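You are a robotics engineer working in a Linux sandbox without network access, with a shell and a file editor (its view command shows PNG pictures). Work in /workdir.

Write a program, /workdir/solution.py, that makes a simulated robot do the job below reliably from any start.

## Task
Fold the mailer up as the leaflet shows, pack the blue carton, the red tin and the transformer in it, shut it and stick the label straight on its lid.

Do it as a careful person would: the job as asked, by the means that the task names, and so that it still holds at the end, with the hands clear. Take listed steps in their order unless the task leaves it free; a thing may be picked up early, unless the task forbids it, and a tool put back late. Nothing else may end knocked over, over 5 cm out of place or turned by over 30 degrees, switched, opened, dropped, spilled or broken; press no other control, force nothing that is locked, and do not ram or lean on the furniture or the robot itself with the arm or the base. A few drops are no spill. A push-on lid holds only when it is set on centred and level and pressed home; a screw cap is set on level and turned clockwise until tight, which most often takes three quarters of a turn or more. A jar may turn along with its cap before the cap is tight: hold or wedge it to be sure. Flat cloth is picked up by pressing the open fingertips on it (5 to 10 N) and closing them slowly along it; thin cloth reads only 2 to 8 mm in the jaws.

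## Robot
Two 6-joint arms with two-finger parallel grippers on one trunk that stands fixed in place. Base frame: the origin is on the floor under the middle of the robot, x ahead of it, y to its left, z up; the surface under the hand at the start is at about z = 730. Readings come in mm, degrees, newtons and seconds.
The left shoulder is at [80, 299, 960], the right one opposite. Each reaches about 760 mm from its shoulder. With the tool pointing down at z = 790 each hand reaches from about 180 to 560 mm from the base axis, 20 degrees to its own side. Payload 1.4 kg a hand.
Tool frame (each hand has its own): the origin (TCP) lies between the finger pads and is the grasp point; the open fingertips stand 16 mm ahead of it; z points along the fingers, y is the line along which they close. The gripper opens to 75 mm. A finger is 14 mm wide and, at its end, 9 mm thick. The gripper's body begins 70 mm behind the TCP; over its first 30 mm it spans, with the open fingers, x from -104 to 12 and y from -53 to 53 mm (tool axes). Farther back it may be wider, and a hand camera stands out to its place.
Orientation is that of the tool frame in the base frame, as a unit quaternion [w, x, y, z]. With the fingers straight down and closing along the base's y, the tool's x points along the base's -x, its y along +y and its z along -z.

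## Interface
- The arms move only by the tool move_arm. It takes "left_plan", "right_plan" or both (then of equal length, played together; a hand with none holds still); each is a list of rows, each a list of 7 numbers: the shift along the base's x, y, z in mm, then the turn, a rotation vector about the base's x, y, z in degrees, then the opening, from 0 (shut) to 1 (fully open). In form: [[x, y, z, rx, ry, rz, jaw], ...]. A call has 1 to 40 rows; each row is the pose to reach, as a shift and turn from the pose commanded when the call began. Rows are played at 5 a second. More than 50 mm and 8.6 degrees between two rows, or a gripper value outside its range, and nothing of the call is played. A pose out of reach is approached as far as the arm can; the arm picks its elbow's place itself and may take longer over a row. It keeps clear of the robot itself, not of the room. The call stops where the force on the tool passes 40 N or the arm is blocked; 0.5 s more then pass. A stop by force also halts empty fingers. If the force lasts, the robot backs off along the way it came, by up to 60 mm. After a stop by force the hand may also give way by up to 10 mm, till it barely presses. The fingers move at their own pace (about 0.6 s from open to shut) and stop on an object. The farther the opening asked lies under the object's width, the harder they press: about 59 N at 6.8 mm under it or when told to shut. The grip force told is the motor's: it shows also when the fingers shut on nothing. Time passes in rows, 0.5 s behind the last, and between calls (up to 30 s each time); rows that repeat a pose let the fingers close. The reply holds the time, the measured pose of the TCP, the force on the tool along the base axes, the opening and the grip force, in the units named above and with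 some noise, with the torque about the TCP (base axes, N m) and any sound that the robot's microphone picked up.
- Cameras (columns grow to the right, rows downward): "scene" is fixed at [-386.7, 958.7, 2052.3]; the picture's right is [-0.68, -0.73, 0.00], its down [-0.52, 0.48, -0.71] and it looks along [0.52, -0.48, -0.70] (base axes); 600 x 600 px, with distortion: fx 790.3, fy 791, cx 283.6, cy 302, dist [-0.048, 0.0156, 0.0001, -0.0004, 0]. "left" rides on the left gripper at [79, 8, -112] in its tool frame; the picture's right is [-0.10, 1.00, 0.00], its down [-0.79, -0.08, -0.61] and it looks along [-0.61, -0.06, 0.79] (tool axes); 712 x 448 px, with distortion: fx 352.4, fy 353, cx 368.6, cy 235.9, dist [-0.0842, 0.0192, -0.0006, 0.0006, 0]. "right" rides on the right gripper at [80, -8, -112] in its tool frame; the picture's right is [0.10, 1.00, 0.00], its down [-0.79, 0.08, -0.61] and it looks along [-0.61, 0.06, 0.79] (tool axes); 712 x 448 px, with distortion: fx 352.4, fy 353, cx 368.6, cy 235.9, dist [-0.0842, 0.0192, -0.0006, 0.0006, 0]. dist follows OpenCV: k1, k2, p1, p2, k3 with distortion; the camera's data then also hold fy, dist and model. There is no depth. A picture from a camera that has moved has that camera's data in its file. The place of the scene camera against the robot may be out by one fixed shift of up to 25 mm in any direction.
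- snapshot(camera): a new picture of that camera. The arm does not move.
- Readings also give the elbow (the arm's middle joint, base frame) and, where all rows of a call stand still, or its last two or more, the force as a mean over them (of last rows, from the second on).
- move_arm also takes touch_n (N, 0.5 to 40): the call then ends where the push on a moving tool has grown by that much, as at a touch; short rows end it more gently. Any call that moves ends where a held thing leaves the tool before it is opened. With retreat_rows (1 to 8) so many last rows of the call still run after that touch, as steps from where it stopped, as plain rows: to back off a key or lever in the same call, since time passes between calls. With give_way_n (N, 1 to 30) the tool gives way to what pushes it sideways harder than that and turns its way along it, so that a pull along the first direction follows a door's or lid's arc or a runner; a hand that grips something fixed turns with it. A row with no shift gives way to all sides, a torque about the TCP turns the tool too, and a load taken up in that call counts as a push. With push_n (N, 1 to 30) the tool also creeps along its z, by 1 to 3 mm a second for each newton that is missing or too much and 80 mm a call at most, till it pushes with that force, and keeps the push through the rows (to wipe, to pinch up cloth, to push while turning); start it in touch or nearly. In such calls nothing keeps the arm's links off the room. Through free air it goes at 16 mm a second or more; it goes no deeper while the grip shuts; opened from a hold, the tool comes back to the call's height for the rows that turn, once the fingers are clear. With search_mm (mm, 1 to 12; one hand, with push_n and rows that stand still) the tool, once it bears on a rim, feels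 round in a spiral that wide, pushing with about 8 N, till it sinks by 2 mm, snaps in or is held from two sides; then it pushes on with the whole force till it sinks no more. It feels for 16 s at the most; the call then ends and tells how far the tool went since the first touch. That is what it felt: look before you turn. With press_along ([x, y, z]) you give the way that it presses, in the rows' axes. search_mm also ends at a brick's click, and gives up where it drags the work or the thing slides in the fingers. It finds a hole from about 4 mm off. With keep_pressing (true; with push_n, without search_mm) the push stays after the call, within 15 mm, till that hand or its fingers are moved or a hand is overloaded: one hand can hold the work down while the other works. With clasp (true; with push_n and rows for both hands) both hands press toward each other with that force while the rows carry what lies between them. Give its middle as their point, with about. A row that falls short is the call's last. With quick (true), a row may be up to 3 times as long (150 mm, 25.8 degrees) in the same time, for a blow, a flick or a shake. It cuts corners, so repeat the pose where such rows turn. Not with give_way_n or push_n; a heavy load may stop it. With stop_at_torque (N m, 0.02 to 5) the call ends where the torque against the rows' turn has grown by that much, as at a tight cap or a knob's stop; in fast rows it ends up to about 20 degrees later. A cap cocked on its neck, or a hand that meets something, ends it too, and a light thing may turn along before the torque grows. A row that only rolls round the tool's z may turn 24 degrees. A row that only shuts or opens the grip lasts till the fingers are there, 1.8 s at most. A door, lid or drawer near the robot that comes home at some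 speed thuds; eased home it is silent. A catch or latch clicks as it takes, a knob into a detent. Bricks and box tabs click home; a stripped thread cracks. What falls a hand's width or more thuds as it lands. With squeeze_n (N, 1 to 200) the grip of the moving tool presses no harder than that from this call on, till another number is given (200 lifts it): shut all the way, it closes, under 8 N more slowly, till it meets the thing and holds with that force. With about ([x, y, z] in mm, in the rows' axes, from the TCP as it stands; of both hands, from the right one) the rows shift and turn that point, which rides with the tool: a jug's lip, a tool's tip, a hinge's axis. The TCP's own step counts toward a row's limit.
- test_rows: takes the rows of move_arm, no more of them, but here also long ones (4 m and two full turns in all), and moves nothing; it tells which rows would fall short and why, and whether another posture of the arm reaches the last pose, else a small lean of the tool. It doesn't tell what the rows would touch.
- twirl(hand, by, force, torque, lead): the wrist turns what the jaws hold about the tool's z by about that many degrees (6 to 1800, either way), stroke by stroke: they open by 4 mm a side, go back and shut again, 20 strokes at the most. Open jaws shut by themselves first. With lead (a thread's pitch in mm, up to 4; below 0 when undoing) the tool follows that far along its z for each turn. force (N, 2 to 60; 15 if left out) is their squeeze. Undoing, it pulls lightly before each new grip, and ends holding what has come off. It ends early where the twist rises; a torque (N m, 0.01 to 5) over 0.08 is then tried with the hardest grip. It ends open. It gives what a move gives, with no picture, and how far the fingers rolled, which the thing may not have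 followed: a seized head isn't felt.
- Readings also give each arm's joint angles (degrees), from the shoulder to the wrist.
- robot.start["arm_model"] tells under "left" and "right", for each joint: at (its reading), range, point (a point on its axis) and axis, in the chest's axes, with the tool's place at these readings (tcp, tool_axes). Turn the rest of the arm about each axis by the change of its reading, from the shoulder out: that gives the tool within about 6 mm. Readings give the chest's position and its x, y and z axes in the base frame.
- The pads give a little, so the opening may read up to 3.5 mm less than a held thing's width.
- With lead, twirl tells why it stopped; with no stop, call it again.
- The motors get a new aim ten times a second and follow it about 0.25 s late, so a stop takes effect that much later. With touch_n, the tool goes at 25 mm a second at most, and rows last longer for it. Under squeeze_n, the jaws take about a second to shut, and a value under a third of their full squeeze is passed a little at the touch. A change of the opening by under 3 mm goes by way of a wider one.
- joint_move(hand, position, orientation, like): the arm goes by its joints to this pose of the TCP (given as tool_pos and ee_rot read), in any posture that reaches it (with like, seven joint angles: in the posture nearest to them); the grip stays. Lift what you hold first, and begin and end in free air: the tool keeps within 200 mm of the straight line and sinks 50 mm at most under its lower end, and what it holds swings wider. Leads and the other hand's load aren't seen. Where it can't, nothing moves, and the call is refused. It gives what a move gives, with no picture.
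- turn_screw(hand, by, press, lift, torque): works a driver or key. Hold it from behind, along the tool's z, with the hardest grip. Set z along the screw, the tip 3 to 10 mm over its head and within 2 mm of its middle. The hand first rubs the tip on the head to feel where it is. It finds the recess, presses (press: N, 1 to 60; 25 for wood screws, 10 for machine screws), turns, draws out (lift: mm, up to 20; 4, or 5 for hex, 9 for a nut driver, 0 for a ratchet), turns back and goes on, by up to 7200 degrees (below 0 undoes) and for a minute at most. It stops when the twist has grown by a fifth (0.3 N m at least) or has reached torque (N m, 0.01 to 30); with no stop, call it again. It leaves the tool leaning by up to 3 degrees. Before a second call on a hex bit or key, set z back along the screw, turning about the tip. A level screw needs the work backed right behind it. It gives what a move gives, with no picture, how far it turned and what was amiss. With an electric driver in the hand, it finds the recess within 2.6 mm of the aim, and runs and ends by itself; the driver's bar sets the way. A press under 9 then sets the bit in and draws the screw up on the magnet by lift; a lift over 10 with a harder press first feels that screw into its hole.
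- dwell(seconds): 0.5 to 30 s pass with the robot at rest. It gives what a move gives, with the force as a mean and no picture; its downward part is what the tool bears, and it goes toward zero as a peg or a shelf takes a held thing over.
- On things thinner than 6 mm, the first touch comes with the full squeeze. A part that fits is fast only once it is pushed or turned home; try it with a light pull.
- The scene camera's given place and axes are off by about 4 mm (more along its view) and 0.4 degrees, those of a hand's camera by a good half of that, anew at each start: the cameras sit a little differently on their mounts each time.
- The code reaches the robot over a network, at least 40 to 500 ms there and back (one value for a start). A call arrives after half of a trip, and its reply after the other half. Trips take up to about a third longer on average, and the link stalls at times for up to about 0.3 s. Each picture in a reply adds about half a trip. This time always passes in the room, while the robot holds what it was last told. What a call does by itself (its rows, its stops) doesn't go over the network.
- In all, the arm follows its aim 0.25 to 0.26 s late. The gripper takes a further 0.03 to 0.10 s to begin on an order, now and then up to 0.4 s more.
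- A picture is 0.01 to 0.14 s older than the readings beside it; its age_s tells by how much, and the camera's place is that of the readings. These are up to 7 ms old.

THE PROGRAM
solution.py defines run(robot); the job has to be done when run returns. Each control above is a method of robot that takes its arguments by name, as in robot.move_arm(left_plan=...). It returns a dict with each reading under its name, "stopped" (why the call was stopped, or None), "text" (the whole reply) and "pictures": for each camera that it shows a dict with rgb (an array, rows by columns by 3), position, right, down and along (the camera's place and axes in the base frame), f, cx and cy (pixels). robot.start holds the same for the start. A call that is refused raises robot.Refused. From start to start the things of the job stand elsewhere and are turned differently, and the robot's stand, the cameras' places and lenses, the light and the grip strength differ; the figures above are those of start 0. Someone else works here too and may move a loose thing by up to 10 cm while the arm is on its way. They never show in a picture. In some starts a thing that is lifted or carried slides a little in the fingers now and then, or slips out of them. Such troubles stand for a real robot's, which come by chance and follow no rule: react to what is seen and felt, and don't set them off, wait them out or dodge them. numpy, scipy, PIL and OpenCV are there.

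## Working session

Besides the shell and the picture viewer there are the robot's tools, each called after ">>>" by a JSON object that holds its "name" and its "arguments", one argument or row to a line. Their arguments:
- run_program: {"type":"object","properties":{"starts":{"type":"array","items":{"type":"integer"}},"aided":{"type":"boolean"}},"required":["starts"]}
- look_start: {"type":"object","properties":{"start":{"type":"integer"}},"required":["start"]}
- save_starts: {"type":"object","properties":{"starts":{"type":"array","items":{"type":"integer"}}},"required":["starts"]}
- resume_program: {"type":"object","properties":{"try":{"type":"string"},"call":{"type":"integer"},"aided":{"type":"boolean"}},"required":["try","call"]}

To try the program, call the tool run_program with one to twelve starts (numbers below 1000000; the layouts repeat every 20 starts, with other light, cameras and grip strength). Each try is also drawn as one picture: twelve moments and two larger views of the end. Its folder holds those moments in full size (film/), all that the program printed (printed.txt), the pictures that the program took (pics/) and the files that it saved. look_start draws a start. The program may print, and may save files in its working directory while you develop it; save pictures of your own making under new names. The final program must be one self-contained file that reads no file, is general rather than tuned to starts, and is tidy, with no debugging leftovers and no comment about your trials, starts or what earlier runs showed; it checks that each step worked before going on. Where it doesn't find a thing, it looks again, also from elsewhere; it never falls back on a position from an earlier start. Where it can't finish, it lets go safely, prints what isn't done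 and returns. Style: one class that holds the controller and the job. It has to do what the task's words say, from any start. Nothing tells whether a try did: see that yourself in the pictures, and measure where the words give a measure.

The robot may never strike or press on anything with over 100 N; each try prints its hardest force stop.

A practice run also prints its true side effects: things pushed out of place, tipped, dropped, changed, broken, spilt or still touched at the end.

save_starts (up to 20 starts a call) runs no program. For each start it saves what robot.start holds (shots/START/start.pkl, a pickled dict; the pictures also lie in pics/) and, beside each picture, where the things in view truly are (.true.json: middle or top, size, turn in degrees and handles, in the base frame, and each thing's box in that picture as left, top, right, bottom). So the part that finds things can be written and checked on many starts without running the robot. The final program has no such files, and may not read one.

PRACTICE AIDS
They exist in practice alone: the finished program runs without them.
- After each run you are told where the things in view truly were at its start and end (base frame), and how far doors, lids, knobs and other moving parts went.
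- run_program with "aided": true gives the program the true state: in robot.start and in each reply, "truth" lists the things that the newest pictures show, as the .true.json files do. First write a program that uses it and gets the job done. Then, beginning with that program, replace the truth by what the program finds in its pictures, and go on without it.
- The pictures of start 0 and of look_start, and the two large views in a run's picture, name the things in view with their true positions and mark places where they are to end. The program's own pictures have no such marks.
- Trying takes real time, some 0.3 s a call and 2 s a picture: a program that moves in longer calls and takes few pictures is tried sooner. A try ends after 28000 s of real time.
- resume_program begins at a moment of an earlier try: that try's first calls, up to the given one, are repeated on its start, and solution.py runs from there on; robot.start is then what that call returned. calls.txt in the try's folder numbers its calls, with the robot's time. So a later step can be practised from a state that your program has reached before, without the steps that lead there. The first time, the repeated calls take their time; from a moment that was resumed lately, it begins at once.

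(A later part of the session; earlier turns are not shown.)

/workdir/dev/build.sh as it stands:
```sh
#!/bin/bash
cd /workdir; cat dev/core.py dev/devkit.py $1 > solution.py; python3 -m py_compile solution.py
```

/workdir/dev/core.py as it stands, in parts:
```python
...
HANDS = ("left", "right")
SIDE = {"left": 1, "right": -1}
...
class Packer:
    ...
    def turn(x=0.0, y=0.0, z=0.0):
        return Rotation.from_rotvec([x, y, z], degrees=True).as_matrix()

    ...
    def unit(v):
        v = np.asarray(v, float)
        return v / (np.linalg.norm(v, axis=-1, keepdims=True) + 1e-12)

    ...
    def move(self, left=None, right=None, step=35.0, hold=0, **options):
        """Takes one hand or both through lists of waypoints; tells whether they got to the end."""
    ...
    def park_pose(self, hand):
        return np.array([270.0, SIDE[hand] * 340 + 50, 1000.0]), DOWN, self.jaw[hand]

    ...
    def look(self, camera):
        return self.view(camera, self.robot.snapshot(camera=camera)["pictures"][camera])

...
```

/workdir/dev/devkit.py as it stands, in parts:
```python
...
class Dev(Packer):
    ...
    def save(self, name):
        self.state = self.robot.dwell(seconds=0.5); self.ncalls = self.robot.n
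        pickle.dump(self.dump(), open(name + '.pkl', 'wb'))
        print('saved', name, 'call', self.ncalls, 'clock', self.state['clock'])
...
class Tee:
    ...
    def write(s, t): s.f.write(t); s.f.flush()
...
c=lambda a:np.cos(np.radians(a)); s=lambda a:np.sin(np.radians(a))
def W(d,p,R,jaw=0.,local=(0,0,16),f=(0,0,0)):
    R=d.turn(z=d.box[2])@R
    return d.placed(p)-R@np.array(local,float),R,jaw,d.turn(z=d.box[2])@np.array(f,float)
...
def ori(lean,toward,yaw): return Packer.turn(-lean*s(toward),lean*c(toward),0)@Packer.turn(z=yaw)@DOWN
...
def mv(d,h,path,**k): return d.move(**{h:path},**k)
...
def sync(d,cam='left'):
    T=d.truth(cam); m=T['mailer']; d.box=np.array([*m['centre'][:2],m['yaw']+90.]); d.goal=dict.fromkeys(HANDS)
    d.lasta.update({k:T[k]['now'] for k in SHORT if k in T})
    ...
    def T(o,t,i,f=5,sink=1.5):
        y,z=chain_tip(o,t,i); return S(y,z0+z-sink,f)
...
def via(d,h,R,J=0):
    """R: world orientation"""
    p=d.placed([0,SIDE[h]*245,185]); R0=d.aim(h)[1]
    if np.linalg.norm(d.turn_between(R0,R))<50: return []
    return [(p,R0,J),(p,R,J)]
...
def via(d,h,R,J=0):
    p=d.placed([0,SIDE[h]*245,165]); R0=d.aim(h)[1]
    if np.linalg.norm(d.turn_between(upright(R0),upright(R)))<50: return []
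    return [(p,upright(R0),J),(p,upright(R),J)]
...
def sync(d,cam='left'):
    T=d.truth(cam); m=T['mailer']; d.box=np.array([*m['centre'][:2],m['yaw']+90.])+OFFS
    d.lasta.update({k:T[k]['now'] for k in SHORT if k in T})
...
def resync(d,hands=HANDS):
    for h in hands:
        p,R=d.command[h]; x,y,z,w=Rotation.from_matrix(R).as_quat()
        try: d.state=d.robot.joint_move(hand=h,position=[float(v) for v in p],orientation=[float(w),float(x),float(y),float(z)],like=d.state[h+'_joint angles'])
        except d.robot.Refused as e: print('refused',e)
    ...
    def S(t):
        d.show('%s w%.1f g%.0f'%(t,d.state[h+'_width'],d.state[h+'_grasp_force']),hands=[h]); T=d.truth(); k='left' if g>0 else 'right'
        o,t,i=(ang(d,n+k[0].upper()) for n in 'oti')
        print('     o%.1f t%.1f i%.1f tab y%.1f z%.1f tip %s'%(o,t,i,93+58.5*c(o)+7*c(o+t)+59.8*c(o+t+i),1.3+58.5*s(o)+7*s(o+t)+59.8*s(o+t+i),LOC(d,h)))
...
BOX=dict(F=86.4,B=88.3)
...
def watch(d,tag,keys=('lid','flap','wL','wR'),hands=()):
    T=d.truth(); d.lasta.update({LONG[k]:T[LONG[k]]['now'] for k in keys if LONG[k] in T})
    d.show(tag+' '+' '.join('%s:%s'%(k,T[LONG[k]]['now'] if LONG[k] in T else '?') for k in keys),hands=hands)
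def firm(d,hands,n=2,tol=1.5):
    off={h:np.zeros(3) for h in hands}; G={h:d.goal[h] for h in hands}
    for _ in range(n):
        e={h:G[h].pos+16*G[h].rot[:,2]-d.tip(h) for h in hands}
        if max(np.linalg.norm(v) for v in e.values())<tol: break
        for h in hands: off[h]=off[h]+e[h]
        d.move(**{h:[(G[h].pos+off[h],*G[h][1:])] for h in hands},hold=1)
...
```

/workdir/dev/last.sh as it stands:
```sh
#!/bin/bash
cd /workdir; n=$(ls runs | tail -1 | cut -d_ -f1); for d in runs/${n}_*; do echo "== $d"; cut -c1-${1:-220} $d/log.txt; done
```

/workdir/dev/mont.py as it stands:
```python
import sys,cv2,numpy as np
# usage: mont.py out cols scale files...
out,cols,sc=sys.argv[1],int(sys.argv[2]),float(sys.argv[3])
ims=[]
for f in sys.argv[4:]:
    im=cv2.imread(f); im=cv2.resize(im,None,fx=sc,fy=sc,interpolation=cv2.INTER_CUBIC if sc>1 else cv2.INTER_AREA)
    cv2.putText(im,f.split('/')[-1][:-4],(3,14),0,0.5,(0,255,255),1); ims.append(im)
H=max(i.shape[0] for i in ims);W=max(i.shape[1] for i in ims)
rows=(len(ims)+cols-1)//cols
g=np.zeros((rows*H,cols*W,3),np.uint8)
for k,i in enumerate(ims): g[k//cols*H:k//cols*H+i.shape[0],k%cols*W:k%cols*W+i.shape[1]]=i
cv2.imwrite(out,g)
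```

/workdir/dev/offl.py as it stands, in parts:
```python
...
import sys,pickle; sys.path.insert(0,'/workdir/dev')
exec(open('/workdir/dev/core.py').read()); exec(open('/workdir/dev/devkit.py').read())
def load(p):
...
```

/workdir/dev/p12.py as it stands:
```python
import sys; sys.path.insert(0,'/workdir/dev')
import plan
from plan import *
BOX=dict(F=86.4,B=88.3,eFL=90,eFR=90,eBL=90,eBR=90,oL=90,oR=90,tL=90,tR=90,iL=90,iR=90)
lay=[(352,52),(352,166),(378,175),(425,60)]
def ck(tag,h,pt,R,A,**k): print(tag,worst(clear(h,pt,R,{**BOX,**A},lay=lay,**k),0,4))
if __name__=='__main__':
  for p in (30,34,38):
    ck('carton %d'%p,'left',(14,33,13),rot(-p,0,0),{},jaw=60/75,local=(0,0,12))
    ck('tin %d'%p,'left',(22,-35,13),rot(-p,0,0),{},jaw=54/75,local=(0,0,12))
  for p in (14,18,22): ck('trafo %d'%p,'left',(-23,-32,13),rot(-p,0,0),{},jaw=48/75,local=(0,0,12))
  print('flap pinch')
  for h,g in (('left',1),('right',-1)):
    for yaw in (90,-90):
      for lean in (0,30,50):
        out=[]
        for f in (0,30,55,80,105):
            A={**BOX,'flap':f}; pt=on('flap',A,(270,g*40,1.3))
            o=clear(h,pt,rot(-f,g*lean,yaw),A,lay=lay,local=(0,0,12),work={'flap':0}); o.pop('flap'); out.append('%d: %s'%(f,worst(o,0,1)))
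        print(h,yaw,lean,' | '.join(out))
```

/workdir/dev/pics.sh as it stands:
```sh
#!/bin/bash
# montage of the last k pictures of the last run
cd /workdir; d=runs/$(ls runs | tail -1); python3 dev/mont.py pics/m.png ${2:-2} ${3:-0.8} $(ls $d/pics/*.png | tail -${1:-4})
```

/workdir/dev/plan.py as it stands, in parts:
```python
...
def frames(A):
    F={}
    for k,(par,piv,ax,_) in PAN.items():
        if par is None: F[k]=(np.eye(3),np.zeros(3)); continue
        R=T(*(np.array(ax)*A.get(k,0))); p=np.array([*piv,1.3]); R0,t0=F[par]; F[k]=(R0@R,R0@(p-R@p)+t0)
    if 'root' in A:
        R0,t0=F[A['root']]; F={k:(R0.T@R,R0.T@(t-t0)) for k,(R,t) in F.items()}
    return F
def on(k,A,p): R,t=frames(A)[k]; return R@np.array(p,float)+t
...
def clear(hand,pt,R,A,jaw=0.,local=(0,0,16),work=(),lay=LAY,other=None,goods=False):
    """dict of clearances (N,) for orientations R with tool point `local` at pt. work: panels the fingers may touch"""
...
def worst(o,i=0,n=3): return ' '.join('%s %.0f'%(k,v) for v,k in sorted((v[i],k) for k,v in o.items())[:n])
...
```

View /workdir/pics/m.png

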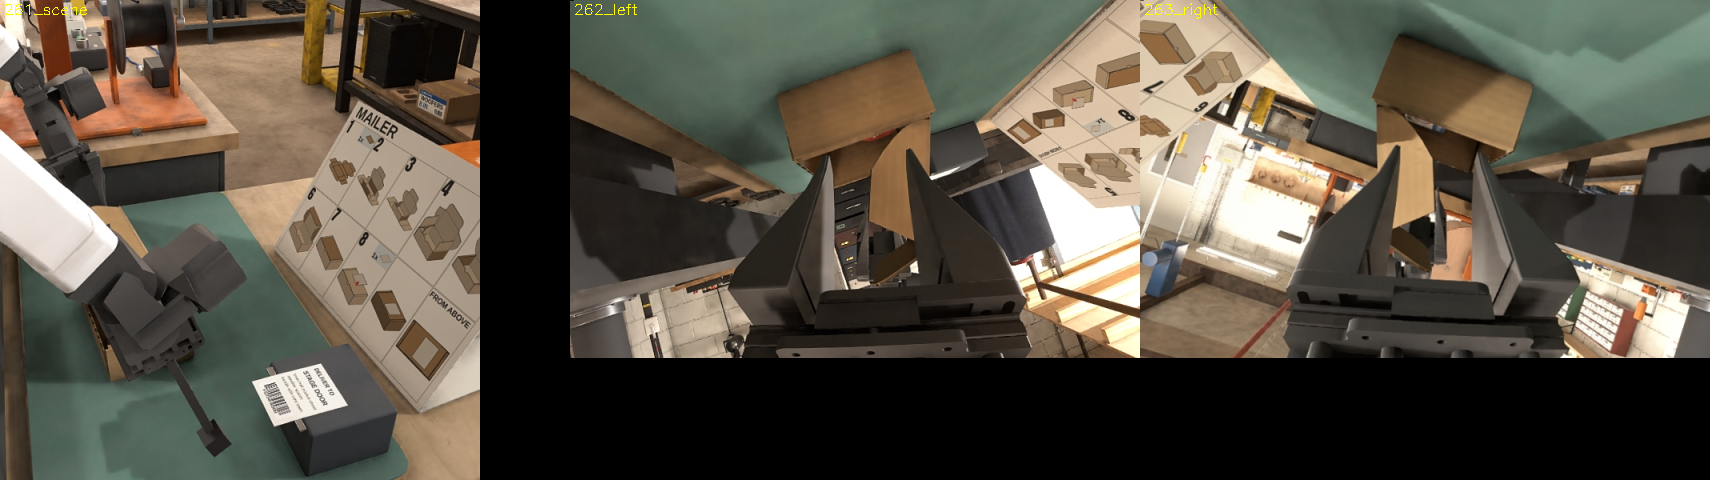

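```bash
cd /workdir
cat >> dev/devkit.py <<'EOF'
def fold_wings(d):
    LEAN={1:47,-1:50}
    def G(g,w,jaw=0,out=0):
        k='wL' if g>0 else 'wR'; R=d.turn(z=g*w)@ori(LEAN[g],90*g,-90*g)
        return W(d,on(k,{**BOX,k:w},(117.5+70,g*(82+36),1.3))-out*R[:,2],R,jaw)
    both=lambda fn,**k:d.move(left=fn(1),right=fn(-1),**k)
    for h in HANDS:
        q=G(SIDE[h],0,.6,70); mv(d,h,via(d,h,q[1],.6)+[q])
    both(lambda g:[G(g,0,.6)],hold=1)
    both(lambda g:[G(g,0,.3),G(g,0,0)],hold=3); watch(d,'pinched %.1f %.1f'%(d.state['left_width'],d.state['right_width']),hands=HANDS)
    both(lambda g:[G(g,w) for w in (15,30,45,60,72,84)],hold=8); watch(d,'84',hands=HANDS)
    both(lambda g:[G(g,70),G(g,55),G(g,48,.15),G(g,46,.3),G(g,46,.3,50)]); watch(d,'released')
    def P(g,w,f=0,out=0,gap=42):
        k='wL' if g>0 else 'wR'; A={**BOX,k:w}; R=ori(LEAN[g],90*g,-90*g)
        return W(d,on(k,A,(117.5+68,g*(82+33),0))+[0,g*out,0],R,gap/75,(-6,-g*gap/2,16),(0,-g*f,0))
    both(lambda g:[P(g,35,out=45),P(g,35,out=8)],hold=1); watch(d,'beside',hands=HANDS)
    both(lambda g:[P(g,w,f) for w,f in((45,1),(60,2),(75,3),(90,4),(105,4))],step=12,hold=1); watch(d,'in',hands=HANDS)
    both(lambda g:[P(g,w,f,gap=j) for w,f,j in((118,4,36),(130,3,29),(140,2.5,24),(148,2,20))],step=12,hold=1); watch(d,'sq',hands=HANDS)
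    d.state=d.robot.dwell(seconds=2); watch(d,'held %.1f %.1f'%(d.state['left_width'],d.state['right_width'])); d.look('left')
    both(lambda g:[P(g,135,1,gap=30),P(g,115,0,gap=42),P(g,90),P(g,70),P(g,70,out=50)],step=12,hold=1); watch(d,'free')
def crease_flap(d,top=118):
    h='right'
    def G(th,f,a,jaw=0,r=38,edge=0,up=0,push=0):
        A={**BOX,'lid':th,'flap':f}; p=on('flap',A,(232+r,-30,1.3-1.3*edge)); v=d.unit(np.array([61,p[1],60])-p)
        return W(d,p+[0,-up*.7,up*.7],d.turn(y=-a)@ori(50,270,90),jaw,(0,-37.5*jaw*edge,12+4*edge),v*push)
    q=G(0,0,0,.6,up=60); mv(d,h,via(d,h,q[1],.6)+[q,G(0,0,0,.6)],hold=1)
    mv(d,h,[G(0,0,0,.3),G(0,0,0,0)],hold=3); watch(d,'pinched w%.1f'%d.state[h+'_width'],hands=[h])
    mv(d,h,[G(0,f,f) for f in (15,30,45,60,72)],hold=1); watch(d,'72',hands=[h])
    mv(d,h,[G(2,72,72,j,r=36,edge=1,push=k) for j,k in ((.1,3),(.3,6),(.5,6),(.8,6))],hold=1); watch(d,'opened',hands=[h])
    mv(d,h,[G(4,f,a,.8,r=36,edge=1,push=7.5) for f,a in ((85,68),(97,62),(108,56),(top,52))],hold=1); watch(d,'108',hands=[h])
    firm(d,[h]); watch(d,'firm',hands=[h])
    d.state=d.robot.dwell(seconds=2)
    mv(d,h,[G(2,f,56,.8,r=36,edge=1,push=k) for f,k in((100,5),(80,2),(60,0))]+[G(0,50,52,.8,r=35,edge=.5,up=80)]); watch(d,'released',hands=[h])
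def tuck(d):
    h='left'; y=15
    def C(th,f,p,jaw=None,push=0,r=34,up=0):
        A={**BOX,'lid':th,'flap':f}; a=on('flap',A,(232+r,y,0)); R,t=frames(A)['lid']; v=np.array([c(p),0,s(p)])
        gap=min(75,abs((a-t)@R[:,2]/(v@R[:,2]))) if jaw is None else jaw
        return W(d,a+[0,0,up],d.turn(y=-p)@ori(22,90,-90),gap/75,(7,-gap/2,16),d.unit(np.array([61,y,60])-a)*push)
    def D(th,p,f,s_=74):
        A={**BOX,'lid':th}; return W(d,on('lid',A,(117.5+s_,y,0)),d.turn(y=-p)@ori(22,90,-90),1,(7,37.5,16),-frames(A)['lid'][0][:,2]*-f)
    q=C(0,55,-8,75,up=35); mv(d,h,via(d,h,q[1],1)+[(q[0]+[0,80,0],*q[1:]),q,C(0,58,-8,75,up=6)],hold=1); watch(d,'above',hands=[h])
    mv(d,h,[C(th,f,-8,75,k) for th,f,k in((2,66,1),(6,80,3),(12,93,5),(20,104,6))],step=10,hold=1); watch(d,'20',hands=[h])
    mv(d,h,[C(30,106,-5,60,6),C(40,106,0,None,4),C(50,106,3,None,3)],step=10,hold=1); watch(d,'50',hands=[h]); d.look(h)
    mv(d,h,[C(57,106,8,None,3),C(63,106,12,None,3)],step=10,hold=1); watch(d,'63',hands=[h])
    mv(d,h,[C(70,104,19,None,3,r=32)],step=10,hold=1); watch(d,'70',hands=[h]); d.look(h)
    mv(d,h,[D(71,17,3),D(76,10,5),D(83,5,6),D(90,0,8),D(91,0,10)],step=8,hold=1); watch(d,'shut',hands=[h])
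    d.state=d.robot.dwell(seconds=4); watch(d,'shut',hands=[h])
    mv(d,h,[D(88,0,0),D(70,0,0),D(50,0,0)],hold=5); watch(d,'off'); d.look(h)
EOF
cat > dev/e24.py <<'EOF'
def main(robot):
    d = Dev(robot,'/workdir/runs/079_start9/s186.pkl'); sync(d,'left'); print(d.box)
    fold_wings(d); mv(d,'left',[W(d,[-20,230,170],ori(22,90,-90),1)]); sync(d,'left'); crease_flap(d); mv(d,'right',[d.park_pose('right')]); resync(d); sync(d,'left'); d.save('flap')
    tuck(d); d.look('scene'); d.save('shut')
EOF
dev/build.sh dev/e24.py
```

```text
(no output)
```

>>> {"name": "resume_program", "arguments": {
  "try": "079_start9",
  "call": 186,
  "aided": true
}}

```text
start 9: the program ran to its end; ended at 518 s after 42 calls; force stops 0; side effects: none; picture: runs/081_start9/film.png
truly, at the start (base frame, mm): mailer middle [324.0, 65.0, 742.0], turned -90.0 degrees; blue carton middle [545.0, 303.0, 752.0], turned 91.0 degrees; mailer inside top [328.0, 65.0, 744.0], turned -90.0 degrees; red tin middle [370.0, 329.0, 751.0], turned -144.0 degrees; transformer middle [545.0, 369.0, 752.0], turned 177.0 degrees; label middle [492.0, -210.0, 816.0], turned -90.0 degrees; mailer right front ear middle [237.0, -51.0, 742.0], turned to -0.0 degrees (shut 90.0, open 0.0); mailer right outer wall middle [324.0, -58.0, 742.0], turned to 0.0 degrees (shut 90.0, open 0.0); mailer right wall top middle [324.0, -90.0, 742.0], turned to -0.0 degrees (shut 90.0, open 0.0); mailer right inner wall middle [324.0, -122.0, 742.0], turned to -0.0 degrees (shut 90.0, open 0.0); mailer left inner wall middle [324.0, 252.0, 742.0], turned to -0.0 degrees (shut 90.0, open 0.0); mailer front wall middle [236.0, 65.0, 742.0], turned to 0.0 degrees (shut 90.0, open 0.0);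 mailer left wall top middle [324.0, 220.0, 742.0], turned to -0.0 degrees (shut 90.0, open 0.0); mailer right back ear middle [411.0, -51.0, 742.0], turned to 0.0 degrees (shut 90.0, open 0.0); mailer left outer wall middle [324.0, 187.0, 742.0], turned to 0.0 degrees (shut 90.0, open 0.0); packing board middle [394.0, 65.0, 735.0], turned -90.0 degrees
truly, at the end (base frame, mm): mailer middle [312.0, 115.0, 742.0], turned -75.0 degrees; blue carton middle [327.0, 164.0, 755.0], turned 104.0 degrees; mailer inside top [316.0, 116.0, 744.0], turned -75.0 degrees; red tin middle [347.0, 92.0, 754.0], turned -138.0 degrees; transformer middle [300.0, 88.0, 755.0], turned -167.0 degrees; label middle [492.0, -210.0, 816.0], turned -90.0 degrees; mailer lid middle [351.0, 125.0, 855.0], turned to 16.5 degrees (shut 90.0, open 0.0); mailer tuck flap middle [309.0, 114.0, 909.0], turned to 73.7 degrees (shut 90.0, open 0.0); mailer left lid wing middle [310.0, 200.0, 850.0], turned to 86.5 degrees (shut 90.0, open 0.0); mailer right lid wing middle [353.0, 39.0, 850.0], turned to 85.7 degrees (shut 90.0, open 0.0); mailer left wall top middle [289.0, 202.0, 801.0], turned to 79.7 degrees (shut 90.0, open 0.0); mailer back wall middle [369.0, 130.0, 772.0], turned to 91.3 degrees (shut 90.0, open 0.0); mailer front wall middle [254.0, 99.0, 771.0], turned to 86.4 degrees (shut 90.0, open 0.0); mailer left inner wall middle [290.0, 198.0, 773.0], turned to 99.5 degrees (shut 90.0, open 0.0); mailer right wall top middle [335.0, 28.0, 801.0], turned to 87.5 degrees (shut 90.0, open 0.0); mailer left outer wall middle [288.0, 205.0, 772.0], turned to 89.6 degrees (shut 90.0, open 0.0)
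truly, parts that move: mailer right front ear turns from 90 (shut) to 0 (open) degrees: -0 at the start, -0 to 89.5 on the way, 89.5 at the end; mailer right outer wall turns from 90 (shut) to 0 (open) degrees: 0 at the start, 0 to 89.5 on the way, 89.5 at the end; mailer right wall top turns from 90 (shut) to 0 (open) degrees: -0 at the start, -0 to 87.7 on the way, 87.5 at the end; mailer right inner wall turns from 90 (shut) to 0 (open) degrees: -0 at the start, -0 to 91.6 on the way, 91.6 at the end; mailer left inner wall turns from 90 (shut) to 0 (open) degrees: -0 at the start, -0 to 100 on the way, 99.5 at the end; mailer front wall turns from 90 (shut) to 0 (open) degrees: 0 at the start, 0 to 86.4 on the way, 86.4 at the end; mailer left wall top turns from 90 (shut) to 0 (open) degrees: -0 at the start, -0 to 79.7 on the way, 79.7 at the end; mailer right back ear turns from 90 (shut) to 0 (open) degrees: 0 at the start, 0 to 89.5 on the way, 89.5 at the end
```

```bash
cd /workdir; dev/last.sh 200; dev/pics.sh 6 3 0.7
```

```text
== runs/081_start9
[349.6  46.3   6. ]
pinched 1.5 1.9 lid:2.0 flap:? wL:0.1 wR:-0.3 #191 M(344,47,742) y6 t0  l err[ 1.1 -2.3 -0.5] F[ 0.  -0.6  0.7] r err[ 0.5 -1.7 -2.8] F[-3.2 -0.7  0.5]
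84 lid:2.0 flap:-0.0 wL:84.1 wR:81.6 #192 M(346,49,743) y5 t0  l err[-0.5 -0.3 -0.4] F[-1.1  2.4  0.2] r err[-0.9 -1.  -1.3] F[-0.2 -2.   0.4]
released lid:? flap:? wL:44.2 wR:42.8 #193 M(347,50,742) y4 t0 
beside lid:? flap:? wL:52.7 wR:46.3 #194  l err[3.4 0.4 0.3] F[1.7 2.5 2.4] r err[ 0.6 -1.2 -1.8] F[ 3.  -0.8  1.4]
in lid:2.7 flap:-0.0 wL:113.7 wR:112.9 #195  l err[ 1.4  6.1 -3.6] F[0.5 2.6 0.9] r err[ 2.4 -5.5 -3.9] F[-1.3 -3.4  0.5]
sq lid:2.4 flap:-0.0 wL:152.4 wR:150.6 #196 M(346,49,742) y5 t0  l err[-2.   2.7 -2.4] F[1.7 2.2 1.2] r err[ 1.2 -2.1 -2.2] F[ 2.1 -1.5 -0.2]
held 20.1 20.2 lid:2.4 flap:-0.0 wL:152.4 wR:150.6 #197 
free lid:0.1 flap:2.7 wL:114.6 wR:85.8 #199 M(350,122,742) y12 t0 
pinched w2.0 lid:1.4 flap:0.5 wL:86.5 wR:85.8 #203 M(350,121,743) y13 t0  r err[ 0.7 -0.2  0.8] F[1.  0.2 0.9]
72 lid:0.3 flap:71.8 wL:86.5 wR:85.8 #204 M(350,121,742) y13 t0  r err[ 1.1 -0.4  3.4] F[-1.  -2.5  3.1]
opened lid:5.6 flap:67.1 wL:86.5 wR:85.7 #205  r err[1.3 2.3 6.9] F[-0.1 -1.4  5.9]
108 lid:0.8 flap:85.4 wL:86.5 wR:85.7 #206  r err[-12.5   2.3 -14.9] F[-1.1 -0.7  7.9]
firm lid:-3.5 flap:130.0 wL:86.5 wR:85.7 #208 M(350,121,743) y13 t0  r err[ 4.6 10.1 21.7] F[-1.7 -0.6 -0.1]
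released lid:0.3 flap:73.7 wL:86.5 wR:85.7 #210 M(350,121,742) y13 t0  r err[-0.8  0.8  1.8] F[-0.3  1.1 -2.1]
saved flap call 215 clock 495.4
above lid:0.3 flap:73.7 wL:86.5 wR:85.7 #216  l err[-1.2 -0.  -1.1] F[2.  0.  0.9]
20 lid:9.0 flap:118.6 wL:86.5 wR:85.7 #217  l err[-13.3   0.5   2.4] F[ 3.9 -1.7  2.1]
50 lid:9.5 flap:84.8 wL:86.5 wR:85.7 #218 M(343,119,743) y13 t0  l err[-36.2   1.9 -15. ] F[-2.7  5.8 23.6]
63 lid:19.8 flap:73.7 wL:86.4 wR:85.7 #220 M(342,118,742) y13 t0 B=91.3 l err[-27.1   5.  -11.9] F[4.7 2.1 3.3]
70 lid:25.5 flap:73.8 wL:86.4 wR:85.7 #221 M(339,117,742) y14 t0  l err[-25.9   5.8 -14.8] F[2.2 2.5 3.7]
shut lid:26.6 flap:91.5 wL:86.5 wR:85.8 #223 M(335,116,743) y15 t0  l err[-35.2   2.1  -8.4] F[-2.7  2.1 25.4]
shut lid:26.6 flap:91.5 wL:86.5 wR:85.8 #224 M(335,116,742) y15 t0  l err[-35.2   2.2  -8.4] F[-3.   2.2 23.7]
off lid:16.5 flap:73.7 wL:86.5 wR:85.7 #225 M(312,115,742) y15 t0 
saved shut call 228 clock 517.6
real 115 s
```

View /workdir/pics/m.png

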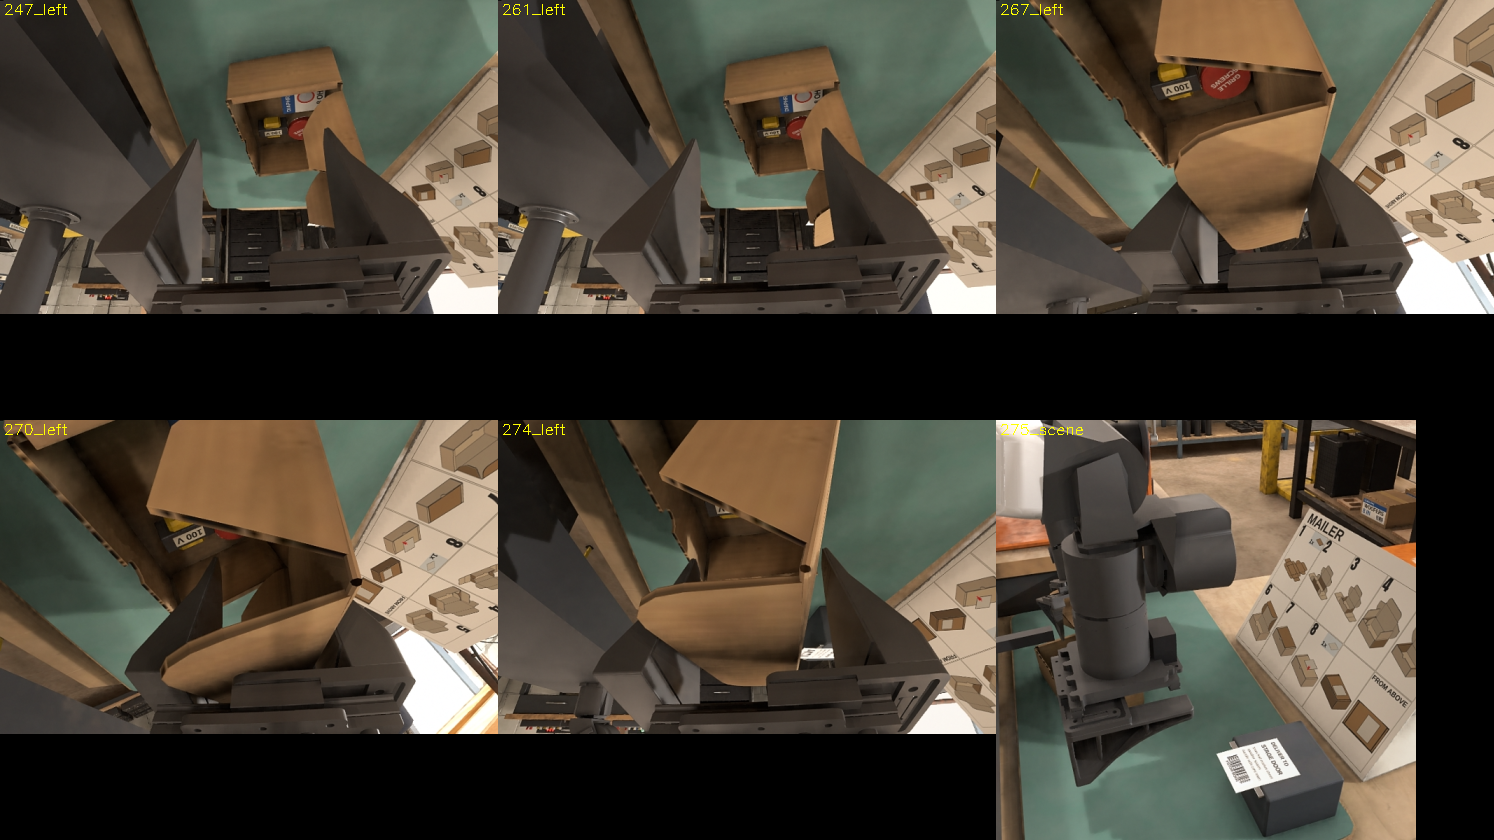

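```bash
cd /workdir/dev; cat > p15.py <<'EOF'
from p12 import *
def line(tag,h,steps,drop=(),**k):
    out=[]
    for name,pt,R,A,*o in steps:
        kk=dict(k,**(o[0] if o else {})); r=clear(h,pt,R,{**BOX,**A},lay=lay,**kk)
        for d in drop: r.pop(d,None)
        out.append('%s: %s'%(name,worst(r,0,1)))
    print(tag,' | '.join(out))
for h,g in(('left',1),('right',-1)):
 for yaw in (-90*g,90*g):
  for lean in (10,25,40,55,70):
    st=[]
    for th,p in ((0,-34),(0,-25),(0,-15),(34,0),(60,20),(68,34)):
        A={'wL':90,'wR':90,'flap':112,'lid':th}; B={**BOX,**A}
        a=on('lid',B,(232-34,g*20,-1));b=on('flap',B,(232+34,g*20,-1))
        st.append(((th,p),(a+b)/2,T(y=-p)@ori(lean,90*g,yaw),A,dict(jaw=.55)))
    line('%s %d %d'%(h,yaw,lean),h,st,drop=['lid','flap'])
EOF
python3 p15.py
```

```text
left -90 10 (0, -34): joint -54 | (0, -25): joint -37 | (0, -15): joint -32 | (34, 0): joint 40 | (60, 20): F 35 | (68, 34): F 18
left -90 25 (0, -34): joint -45 | (0, -25): joint -32 | (0, -15): joint -22 | (34, 0): wL 33 | (60, 20): wL 29 | (68, 34): joint 16
left -90 40 (0, -34): joint -36 | (0, -25): joint -32 | (0, -15): joint 14 | (34, 0): wL 20 | (60, 20): wL 16 | (68, 34): joint 12
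left -90 55 (0, -34): joint -32 | (0, -25): joint -7 | (0, -15): joint 13 | (34, 0): wL 13 | (60, 20): wL 10 | (68, 34): wL 13
left -90 70 (0, -34): joint -27 | (0, -25): joint -13 | (0, -15): joint 2 | (34, 0): joint 4 | (60, 20): joint -9 | (68, 34): joint -17
left 90 10 (0, -34): joint -50 | (0, -25): joint -40 | (0, -15): joint -11 | (34, 0): joint -0 | (60, 20): joint -9 | (68, 34): joint -11
left 90 25 (0, -34): joint -45 | (0, -25): joint -20 | (0, -15): joint 12 | (34, 0): joint 8 | (60, 20): joint 3 | (68, 34): joint 3
left 90 40 (0, -34): joint -19 | (0, -25): joint 2 | (0, -15): wL 14 | (34, 0): joint 13 | (60, 20): joint 11 | (68, 34): joint 13
left 90 55 (0, -34): joint -9 | (0, -25): joint 4 | (0, -15): wL 5 | (34, 0): wL 7 | (60, 20): wL 6 | (68, 34): tL -3
left 90 70 (0, -34): joint -9 | (0, -25): wL -0 | (0, -15): wL -3 | (34, 0): wL 1 | (60, 20): tL -1 | (68, 34): iL -3
right 90 10 (0, -34): joint -39 | (0, -25): joint -32 | (0, -15): joint -32 | (34, 0): joint -32 | (60, 20): joint 21 | (68, 34): F 18
right 90 25 (0, -34): joint -32 | (0, -25): joint -32 | (0, -15): joint -32 | (34, 0): joint 3 | (60, 20): wR 29 | (68, 34): F 18
right 90 40 (0, -34): joint -32 | (0, -25): joint -32 | (0, -15): joint -32 | (34, 0): wR 20 | (60, 20): wR 16 | (68, 34): F 17
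right 90 55 (0, -34): joint -32 | (0, -25): joint 10 | (0, -15): wR 15 | (34, 0): wR 13 | (60, 20): wR 10 | (68, 34): wR 13
right 90 70 (0, -34): wR 14 | (0, -25): wR 15 | (0, -15): wR 14 | (34, 0): wR 14 | (60, 20): wR 11 | (68, 34): wR 14
right -90 10 (0, -34): joint -43 | (0, -25): joint -33 | (0, -15): joint -32 | (34, 0): joint -37 | (60, 20): joint -43 | (68, 34): joint -43
right -90 25 (0, -34): joint -33 | (0, -25): joint -32 | (0, -15): joint -32 | (34, 0): joint -35 | (60, 20): joint -36 | (68, 34): joint -31
right -90 40 (0, -34): joint -34 | (0, -25): joint -35 | (0, -15): joint -34 | (34, 0): joint -37 | (60, 20): joint -32 | (68, 34): joint -23
right -90 55 (0, -34): joint -59 | (0, -25): joint -55 | (0, -15): joint -49 | (34, 0): joint -46 | (60, 20): joint -33 | (68, 34): joint -21
right -90 70 (0, -34): joint -88 | (0, -25): joint -87 | (0, -15): joint -74 | (34, 0): joint -62 | (60, 20): joint -40 | (68, 34): joint -24
```

```bash
cd /workdir/dev; cat > p16.py <<'EOF'
from p12 import *
def line(tag,h,steps,drop=(),**k):
    out=[]
    for name,pt,R,A,*o in steps:
        kk=dict(k,**(o[0] if o else {})); r=clear(h,pt,R,{**BOX,**A},lay=lay,**kk)
        for d in drop: r.pop(d,None)
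        out.append('%s: %s'%(name,worst(r,0,2)))
    print(tag,' | '.join(out))
for h,g in(('right',-1),('left',1)):
 for yaw in (-90*g,90*g):
  for lean in (50,60,70,80,90,100):
    st=[]
    for th,f in ((0,0),(0,60),(0,80),(-5,100),(-5,112)):
        A={'wL':90,'wR':90,'flap':f,'lid':th}; B={**BOX,**A}
        st.append((f,on('flap',B,(232+38,g*40,1.3)),T(y=-f-th)@ori(lean,90*g,yaw),A,dict(jaw=0.,local=(0,0,12))))
    line('%s %d %d'%(h[0],yaw,lean),h,st,drop=['flap'])
EOF
python3 p16.py
```

```text
r 90 50 0: joint 31 lid 38 | 60: lid 37 joint 42 | 80: joint 8 wR 30 | 100: joint -31 shelf -2 | 112: joint -54 shelf -4
r 90 60 0: lid 37 joint 53 | 60: lid 36 joint 39 | 80: joint 3 wR 26 | 100: joint -30 wR 10 | 112: joint -50 wR 4
r 90 70 0: lid 37 joint 40 | 60: lid 36 wR 38 | 80: joint 0 wR 23 | 100: joint -26 wR 4 | 112: joint -43 wR 0
r 90 80 0: joint 30 lid 37 | 60: joint 29 wR 34 | 80: joint -1 wR 20 | 100: joint -19 wR 4 | 112: joint -31 wR 3
r 90 90 0: joint 24 lid 35 | 60: joint 9 wR 28 | 80: joint -3 wR 16 | 100: joint -8 wR 5 | 112: joint -13 wR 3
r 90 100 0: joint -24 lid 28 | 60: joint -28 wR 22 | 80: joint -12 wR 12 | 100: wR 4 joint 8 | 112: joint -8 wR -1
r -90 50 0: joint -31 lid 33 | 60: joint 10 wR 27 | 80: joint 7 wR 17 | 100: joint -24 wR 4 | 112: joint -45 wR -1
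r -90 60 0: joint -40 lid 23 | 60: joint 11 wR 20 | 80: joint 8 wR 12 | 100: joint -16 wR 3 | 112: joint -34 wR -0
r -90 70 0: joint -53 lid 18 | 60: joint 9 wR 14 | 80: wR 8 joint 10 | 100: joint -7 wR 2 | 112: joint -21 wR -1
r -90 80 0: joint -72 lid 10 | 60: joint 5 wR 7 | 80: wR 3 lid 9 | 100: wR -1 joint 3 | 112: joint -5 wR -2
r -90 90 0: joint -93 wR 4 | 60: joint -3 lid 4 | 80: lid 2 wR 3 | 100: lid -1 wR 3 | 112: lid -2 wR 3
r -90 100 0: joint -73 wR -3 | 60: joint -43 wR -2 | 80: wR -2 lid -1 | 100: lid 0 wR 1 | 112: wR 1 lid 1
l -90 50 0: joint 19 lid 38 | 60: joint 21 lid 37 | 80: joint -7 wL 30 | 100: joint -79 shelf -12 | 112: joint -108 shelf -17
l -90 60 0: joint 12 lid 37 | 60: joint 19 lid 36 | 80: joint -9 wL 26 | 100: joint -68 shelf -1 | 112: joint -104 shelf 2
l -90 70 0: joint -3 lid 37 | 60: joint -24 lid 36 | 80: joint -7 wL 23 | 100: joint -71 wL 4 | 112: joint -122 wL 0
l -90 80 0: joint -35 lid 37 | 60: joint -54 wL 34 | 80: joint -19 wL 20 | 100: joint -40 wL 4 | 112: joint -56 wL 3
l -90 90 0: joint -93 lid 35 | 60: joint -51 wL 28 | 80: joint -42 wL 16 | 100: joint -40 wL 5 | 112: joint -38 wL 3
l -90 100 0: joint -114 lid 28 | 60: joint -111 wL 22 | 80: joint -77 wL 12 | 100: joint -53 wL 4 | 112: joint -40 wL -1
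l 90 50 0: joint 22 lid 33 | 60: wL 27 joint 32 | 80: joint 1 wL 17 | 100: joint -43 wL 4 | 112: joint -80 wL -1
l 90 60 0: joint 17 lid 23 | 60: wL 20 joint 23 | 80: joint 5 wL 12 | 100: joint -36 wL 3 | 112: joint -79 wL -0
l 90 70 0: joint 5 lid 18 | 60: joint 12 wL 14 | 80: joint 4 wL 8 | 100: joint -48 wL 2 | 112: joint -102 wL -1
l 90 80 0: joint -19 lid 10 | 60: joint -7 wL 7 | 80: joint -33 wL 3 | 100: joint -71 wL -1 | 112: joint -92 wL -2
l 90 90 0: joint -93 wL 4 | 60: joint -65 lid 4 | 80: joint -66 lid 2 | 100: joint -70 lid -1 | 112: joint -70 lid -2
l 90 100 0: joint -106 wL -3 | 60: joint -130 wL -2 | 80: joint -130 wL -2 | 100: joint -100 lid 0 | 112: joint -76 wL 1
```

```bash
cd /workdir
python3 - <<'EOF'
import re
s=open('/workdir/dev/devkit.py').read()
s=s.replace("((118,4,36),(130,3,29),(140,2.5,24),(148,2,20))","((118,4,36),(130,3,29),(141,2.5,23),(152,2,17))")
s=s.replace("both(lambda g:[P(g,135,1,gap=30),P(g,115,0,gap=42),P(g,90),P(g,70),P(g,70,out=50)],step=12,hold=1); watch(d,'free')",
"""def O(g,gap,out=0):
        R=ori(LEAN[g],90*g,-90*g); return W(d,on('lid',BOX,(117.5+68,g*56,-gap/12))+[0,g*out,out*.4],R,gap/75,(-6,g*gap/2,16))
    both(lambda g:[O(g,30),O(g,50),O(g,70),O(g,70),O(g,70),O(g,70,40),O(g,70,100)],step=20); watch(d,'free')""")
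s+='''
def crease_flap(d,lean=62):
    h='right'
    def G(f,jaw=0,r=38,out=0):
        R=d.turn(y=-f)@ori(lean,270,90); return W(d,on('flap',{**BOX,'flap':f},(232+r,-40,1.3))-out*R[:,2],R,jaw,(0,0,12))
    q=G(0,.6,out=70); mv(d,h,via(d,h,q[1],.6)+[q,G(0,.6)],hold=1)
    mv(d,h,[G(0,.3),G(0,0)],hold=3); watch(d,'pinched w%.1f'%d.state[h+'_width'],hands=[h])
    mv(d,h,[G(f) for f in (15,30,45,60,75)],hold=15); watch(d,'75',hands=[h])
    mv(d,h,[G(60),G(48),G(42,.15),G(40,.3),G(40,.3,out=60)]); watch(d,'released',hands=[h])
def ridge(d,th,f,gap=None,p=None,push=(0,0),r=34,y=-25,lean=66,up=0):
    A={**BOX,'lid':th,'flap':f}; a=on('flap',A,(232+r,y,0)); b=on('lid',A,(232-r,y,0))
    p=max(-30,th-2-(180-f)/2) if p is None else p; gap=np.linalg.norm(a-b) if gap is None else gap
    return W(d,a+[0,0,up],d.turn(y=-p)@ori(lean,270,90),gap/75,(7,gap/2,16),(push[0],0,push[1]))
def tuck(d):
    h='right'; C=lambda *a,**k:ridge(d,*a,**k); S=lambda t:watch(d,'%s w%.1f g%.0f'%(t,d.state[h+'_width'],d.state[h+'_grasp_force']),hands=[h])
    q=C(2,30,70,up=10); mv(d,h,[(q[0]+[0,-80,30],*q[1:]),q,C(2,38,70)],hold=1); S('above')
    mv(d,h,[C(th,f,70,push=(0,-k)) for th,f,k in((3,50,3),(4,65,6),(5,80,9),(6,98,10))],step=10,hold=1); S('98')
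    firm(d,[h],1); S('firm')
    B=lambda th,k=6:(k*s(th-34),-k*c(th-34))
    mv(d,h,[C(6,102,58,push=(0,-10)),C(6,106,48,push=(-1,-8)),C(6,113,push=B(6))],hold=2); S('gripped'); d.look(h)
    for part in ((14,22,30),(38,46,54),(60,),(66,),(71,)):
        mv(d,h,[C(th,113,push=B(th)) for th in part],step=10,hold=1); S(part[-1])
        if part[-1] in(54,71): d.look(h)
    def D(th,p,gap,f):
        A={**BOX,'lid':th}; return W(d,on('lid',A,(232-34,-25,0)),d.turn(y=-p)@ori(66,270,90),gap/75,(7,-gap/2,16),frames(A)['lid'][0][:,2]*f)
    mv(d,h,[D(72,28,46,5),D(73,16,58,5),D(74,4,70,5)],hold=1); S('let go')
    mv(d,h,[D(80,0,75,7),D(86,0,75,9),D(92,0,75,10)],step=8,hold=1); S('shut')
    d.state=d.robot.dwell(seconds=4); S('shut')
    mv(d,h,[D(88,0,75,0),D(70,0,75,0),D(50,0,75,0)],hold=5); S('off'); d.look(h)
'''
open('/workdir/dev/devkit.py','w').write(s)
EOF
cat > dev/e24.py <<'EOF'
def main(robot):
    d = Dev(robot,'/workdir/runs/079_start9/s186.pkl'); sync(d,'left'); print(d.box)
    fold_wings(d); mv(d,'left',[W(d,[-20,230,170],ori(22,90,-90),1)]); sync(d,'left'); crease_flap(d); resync(d); sync(d,'left'); d.save('flap')
    tuck(d); d.look('scene'); d.look('left'); d.save('shut')
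EOF
dev/build.sh dev/e24.py
```

```text
(no output)
```

>>> {"name": "resume_program", "arguments": {
  "try": "079_start9",
  "call": 186,
  "aided": true
}}

```text
start 9: the program ran to its end; ended at 486 s after 23 calls; force stops 0; side effects: none; picture: runs/082_start9/film.png
truly, at the start (base frame, mm): mailer middle [324.0, 65.0, 742.0], turned -90.0 degrees; blue carton middle [545.0, 303.0, 752.0], turned 91.0 degrees; mailer inside top [328.0, 65.0, 744.0], turned -90.0 degrees; red tin middle [370.0, 329.0, 751.0], turned -144.0 degrees; transformer middle [545.0, 369.0, 752.0], turned 177.0 degrees; label middle [492.0, -210.0, 816.0], turned -90.0 degrees; mailer right front ear middle [237.0, -51.0, 742.0], turned to -0.0 degrees (shut 90.0, open 0.0); mailer right outer wall middle [324.0, -58.0, 742.0], turned to 0.0 degrees (shut 90.0, open 0.0); mailer right wall top middle [324.0, -90.0, 742.0], turned to -0.0 degrees (shut 90.0, open 0.0); mailer right inner wall middle [324.0, -122.0, 742.0], turned to -0.0 degrees (shut 90.0, open 0.0); mailer left inner wall middle [324.0, 252.0, 742.0], turned to -0.0 degrees (shut 90.0, open 0.0); mailer front wall middle [236.0, 65.0, 742.0], turned to 0.0 degrees (shut 90.0, open 0.0); mailer left wall top middle [324.0, 220.0, 742.0], turned to -0.0 degrees (shut 90.0, open 0.0); mailer right back ear middle [411.0, -51.0, 742.0], turned to 0.0 degrees (shut 90.0, open 0.0); mailer left outer wall middle [324.0, 187.0, 742.0], turned to 0.0 degrees (shut 90.0, open 0.0); packing board middle [394.0, 65.0, 735.0], turned -90.0 degrees
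truly, at the end (base frame, mm): mailer middle [344.0, 48.0, 742.0], turned -83.0 degrees; blue carton middle [363.0, 94.0, 755.0], turned 95.0 degrees; mailer inside top [348.0, 49.0, 744.0], turned -83.0 degrees; red tin middle [371.0, 20.0, 754.0], turned -147.0 degrees; transformer middle [323.0, 23.0, 755.0], turned -176.0 degrees; label middle [492.0, -210.0, 816.0], turned -90.0 degrees; mailer tuck flap middle [394.0, 54.0, 935.0], turned to 40.6 degrees (shut 90.0, open 0.0); mailer right lid wing middle [395.0, -29.0, 860.0], turned to 87.9 degrees (shut 90.0, open 0.0); mailer lid middle [407.0, 55.0, 858.0], turned to -0.5 degrees (shut 90.0, open 0.0); mailer right wall top middle [354.0, -41.0, 801.0], turned to 87.6 degrees (shut 90.0, open 0.0); mailer left lid wing middle [377.0, 135.0, 860.0], turned to 88.6 degrees (shut 90.0, open 0.0); mailer left wall top middle [333.0, 138.0, 801.0], turned to 79.6 degrees (shut 90.0, open 0.0); mailer right inner wall middle [353.0, -38.0, 772.0], turned to 91.6 degrees (shut 90.0, open 0.0); mailer right outer wall middle [354.0, -45.0, 772.0], turned to 89.5 degrees (shut 90.0, open 0.0); mailer left outer wall middle [333.0, 141.0, 772.0], turned to 89.6 degrees (shut 90.0, open 0.0); mailer right front ear middle [319.0, -45.0, 772.0], turned to 89.5 degrees (shut 90.0, open 0.0)
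truly, parts that move: mailer right front ear turns from 90 (shut) to 0 (open) degrees: -0 at the start, -0 to 89.5 on the way, 89.5 at the end; mailer right outer wall turns from 90 (shut) to 0 (open) degrees: 0 at the start, 0 to 89.5 on the way, 89.5 at the end; mailer right wall top turns from 90 (shut) to 0 (open) degrees: -0 at the start, -0 to 87.7 on the way, 87.6 at the end; mailer right inner wall turns from 90 (shut) to 0 (open) degrees: -0 at the start, -0 to 91.6 on the way, 91.6 at the end; mailer left inner wall turns from 90 (shut) to 0 (open) degrees: -0 at the start, -0 to 99.6 on the way, 99.6 at the end; mailer front wall turns from 90 (shut) to 0 (open) degrees: 0 at the start, 0 to 86.4 on the way, 86.4 at the end; mailer left wall top turns from 90 (shut) to 0 (open) degrees: -0 at the start, -0 to 79.6 on the way, 79.6 at the end; mailer right back ear turns from 90 (shut) to 0 (open) degrees: 0 at the start, 0 to 89.5 on the way, 89.5 at the end
```

```bash
cd /workdir; dev/last.sh 200; dev/pics.sh 6 3 0.7
```

```text
== runs/082_start9
[349.6  46.3   6. ]
pinched 1.6 1.5 lid:2.1 flap:? wL:0.0 wR:-0.4 #191 M(344,47,742) y6 t0  l err[ 1.4 -1.1 -0.2] F[ 1.4  1.2 -0.5] r err[ 0.6 -1.7 -2.7] F[-2.8 -0.5 -0.7]
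84 lid:2.1 flap:-0.0 wL:83.5 wR:82.4 #192 M(345,48,743) y6 t0  l err[ 0.6 -0.2  0.3] F[-0.6  1.6  0.4] r err[-0.4 -0.7 -1. ] F[-1.4 -3.4  1.2]
released lid:? flap:-0.0 wL:43.9 wR:43.1 #193 M(347,49,742) y5 t0 
beside lid:0.4 flap:? wL:51.4 wR:46.5 #194  l err[ 2.8 -0.  -0.1] F[0.  2.3 2.2] r err[ 0.7 -0.8 -2.1] F[ 0.4 -0.1  1.6]
in lid:2.7 flap:-0.0 wL:113.0 wR:114.8 #195  l err[ 1.   5.3 -3.7] F[0.  2.3 0.1] r err[ 2.5 -6.2 -3.3] F[ 0.  -3.4  0.7]
sq lid:3.1 flap:-0.0 wL:158.8 wR:160.9 #196 M(345,48,742) y5 t0  l err[-1.2  2.1 -1.8] F[-3.2  0.9  0. ] r err[-0.2 -1.9 -2.1] F[ 2.1 -1.5  1.6]
held 17.5 16.7 lid:2.1 flap:-0.0 wL:155.6 wR:155.8 #197 M(345,48,742) y6 t0 
free lid:? flap:0.2 wL:88.6 wR:87.9 #199 
pinched w2.1 lid:1.3 flap:0.3 wL:88.6 wR:87.9 #203 M(345,47,743) y6 t0  r err[ 1.8 -0.5  0.7] F[-2.7  0.5 -0.1]
75 lid:0.0 flap:74.9 wL:88.6 wR:87.9 #204 M(344,47,742) y7 t0  r err[ 2.8 -0.7  3.3] F[ 0.2 -1.5  2.4]
released lid:-0.5 flap:40.6 wL:88.6 wR:87.9 #205 M(344,48,742) y7 t0  r err[-3.2  1.  -0.3] F[ 2.8  1.9 -0.9]
saved flap call 209 clock 486.0
Traceback (most recent call last):
  File "solution.py", line 530, in run
    try: main(robot)
  File "solution.py", line 1264, in main
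    tuck(d); d.look('scene'); d.look('left'); d.save('shut')
  File "solution.py", line 1247, in tuck
    q=C(2,30,70,up=10); mv(d,h,[(q[0]+[0,-80,30],*q[1:]),q,C(2,38,70)],hold=1); S('above')
  File "solution.py", line 542, in mv
    def mv(d,h,path,**k): return d.move(**{h:path},**k)
  File "solution.py", line 166, in move
    raise self.Failed(f"the {h} hand cannot reach {np.round(pos)}")
<run_path>.Packer.Failed: the right hand cannot reach [434. -59. 979.]

real 70 s
```

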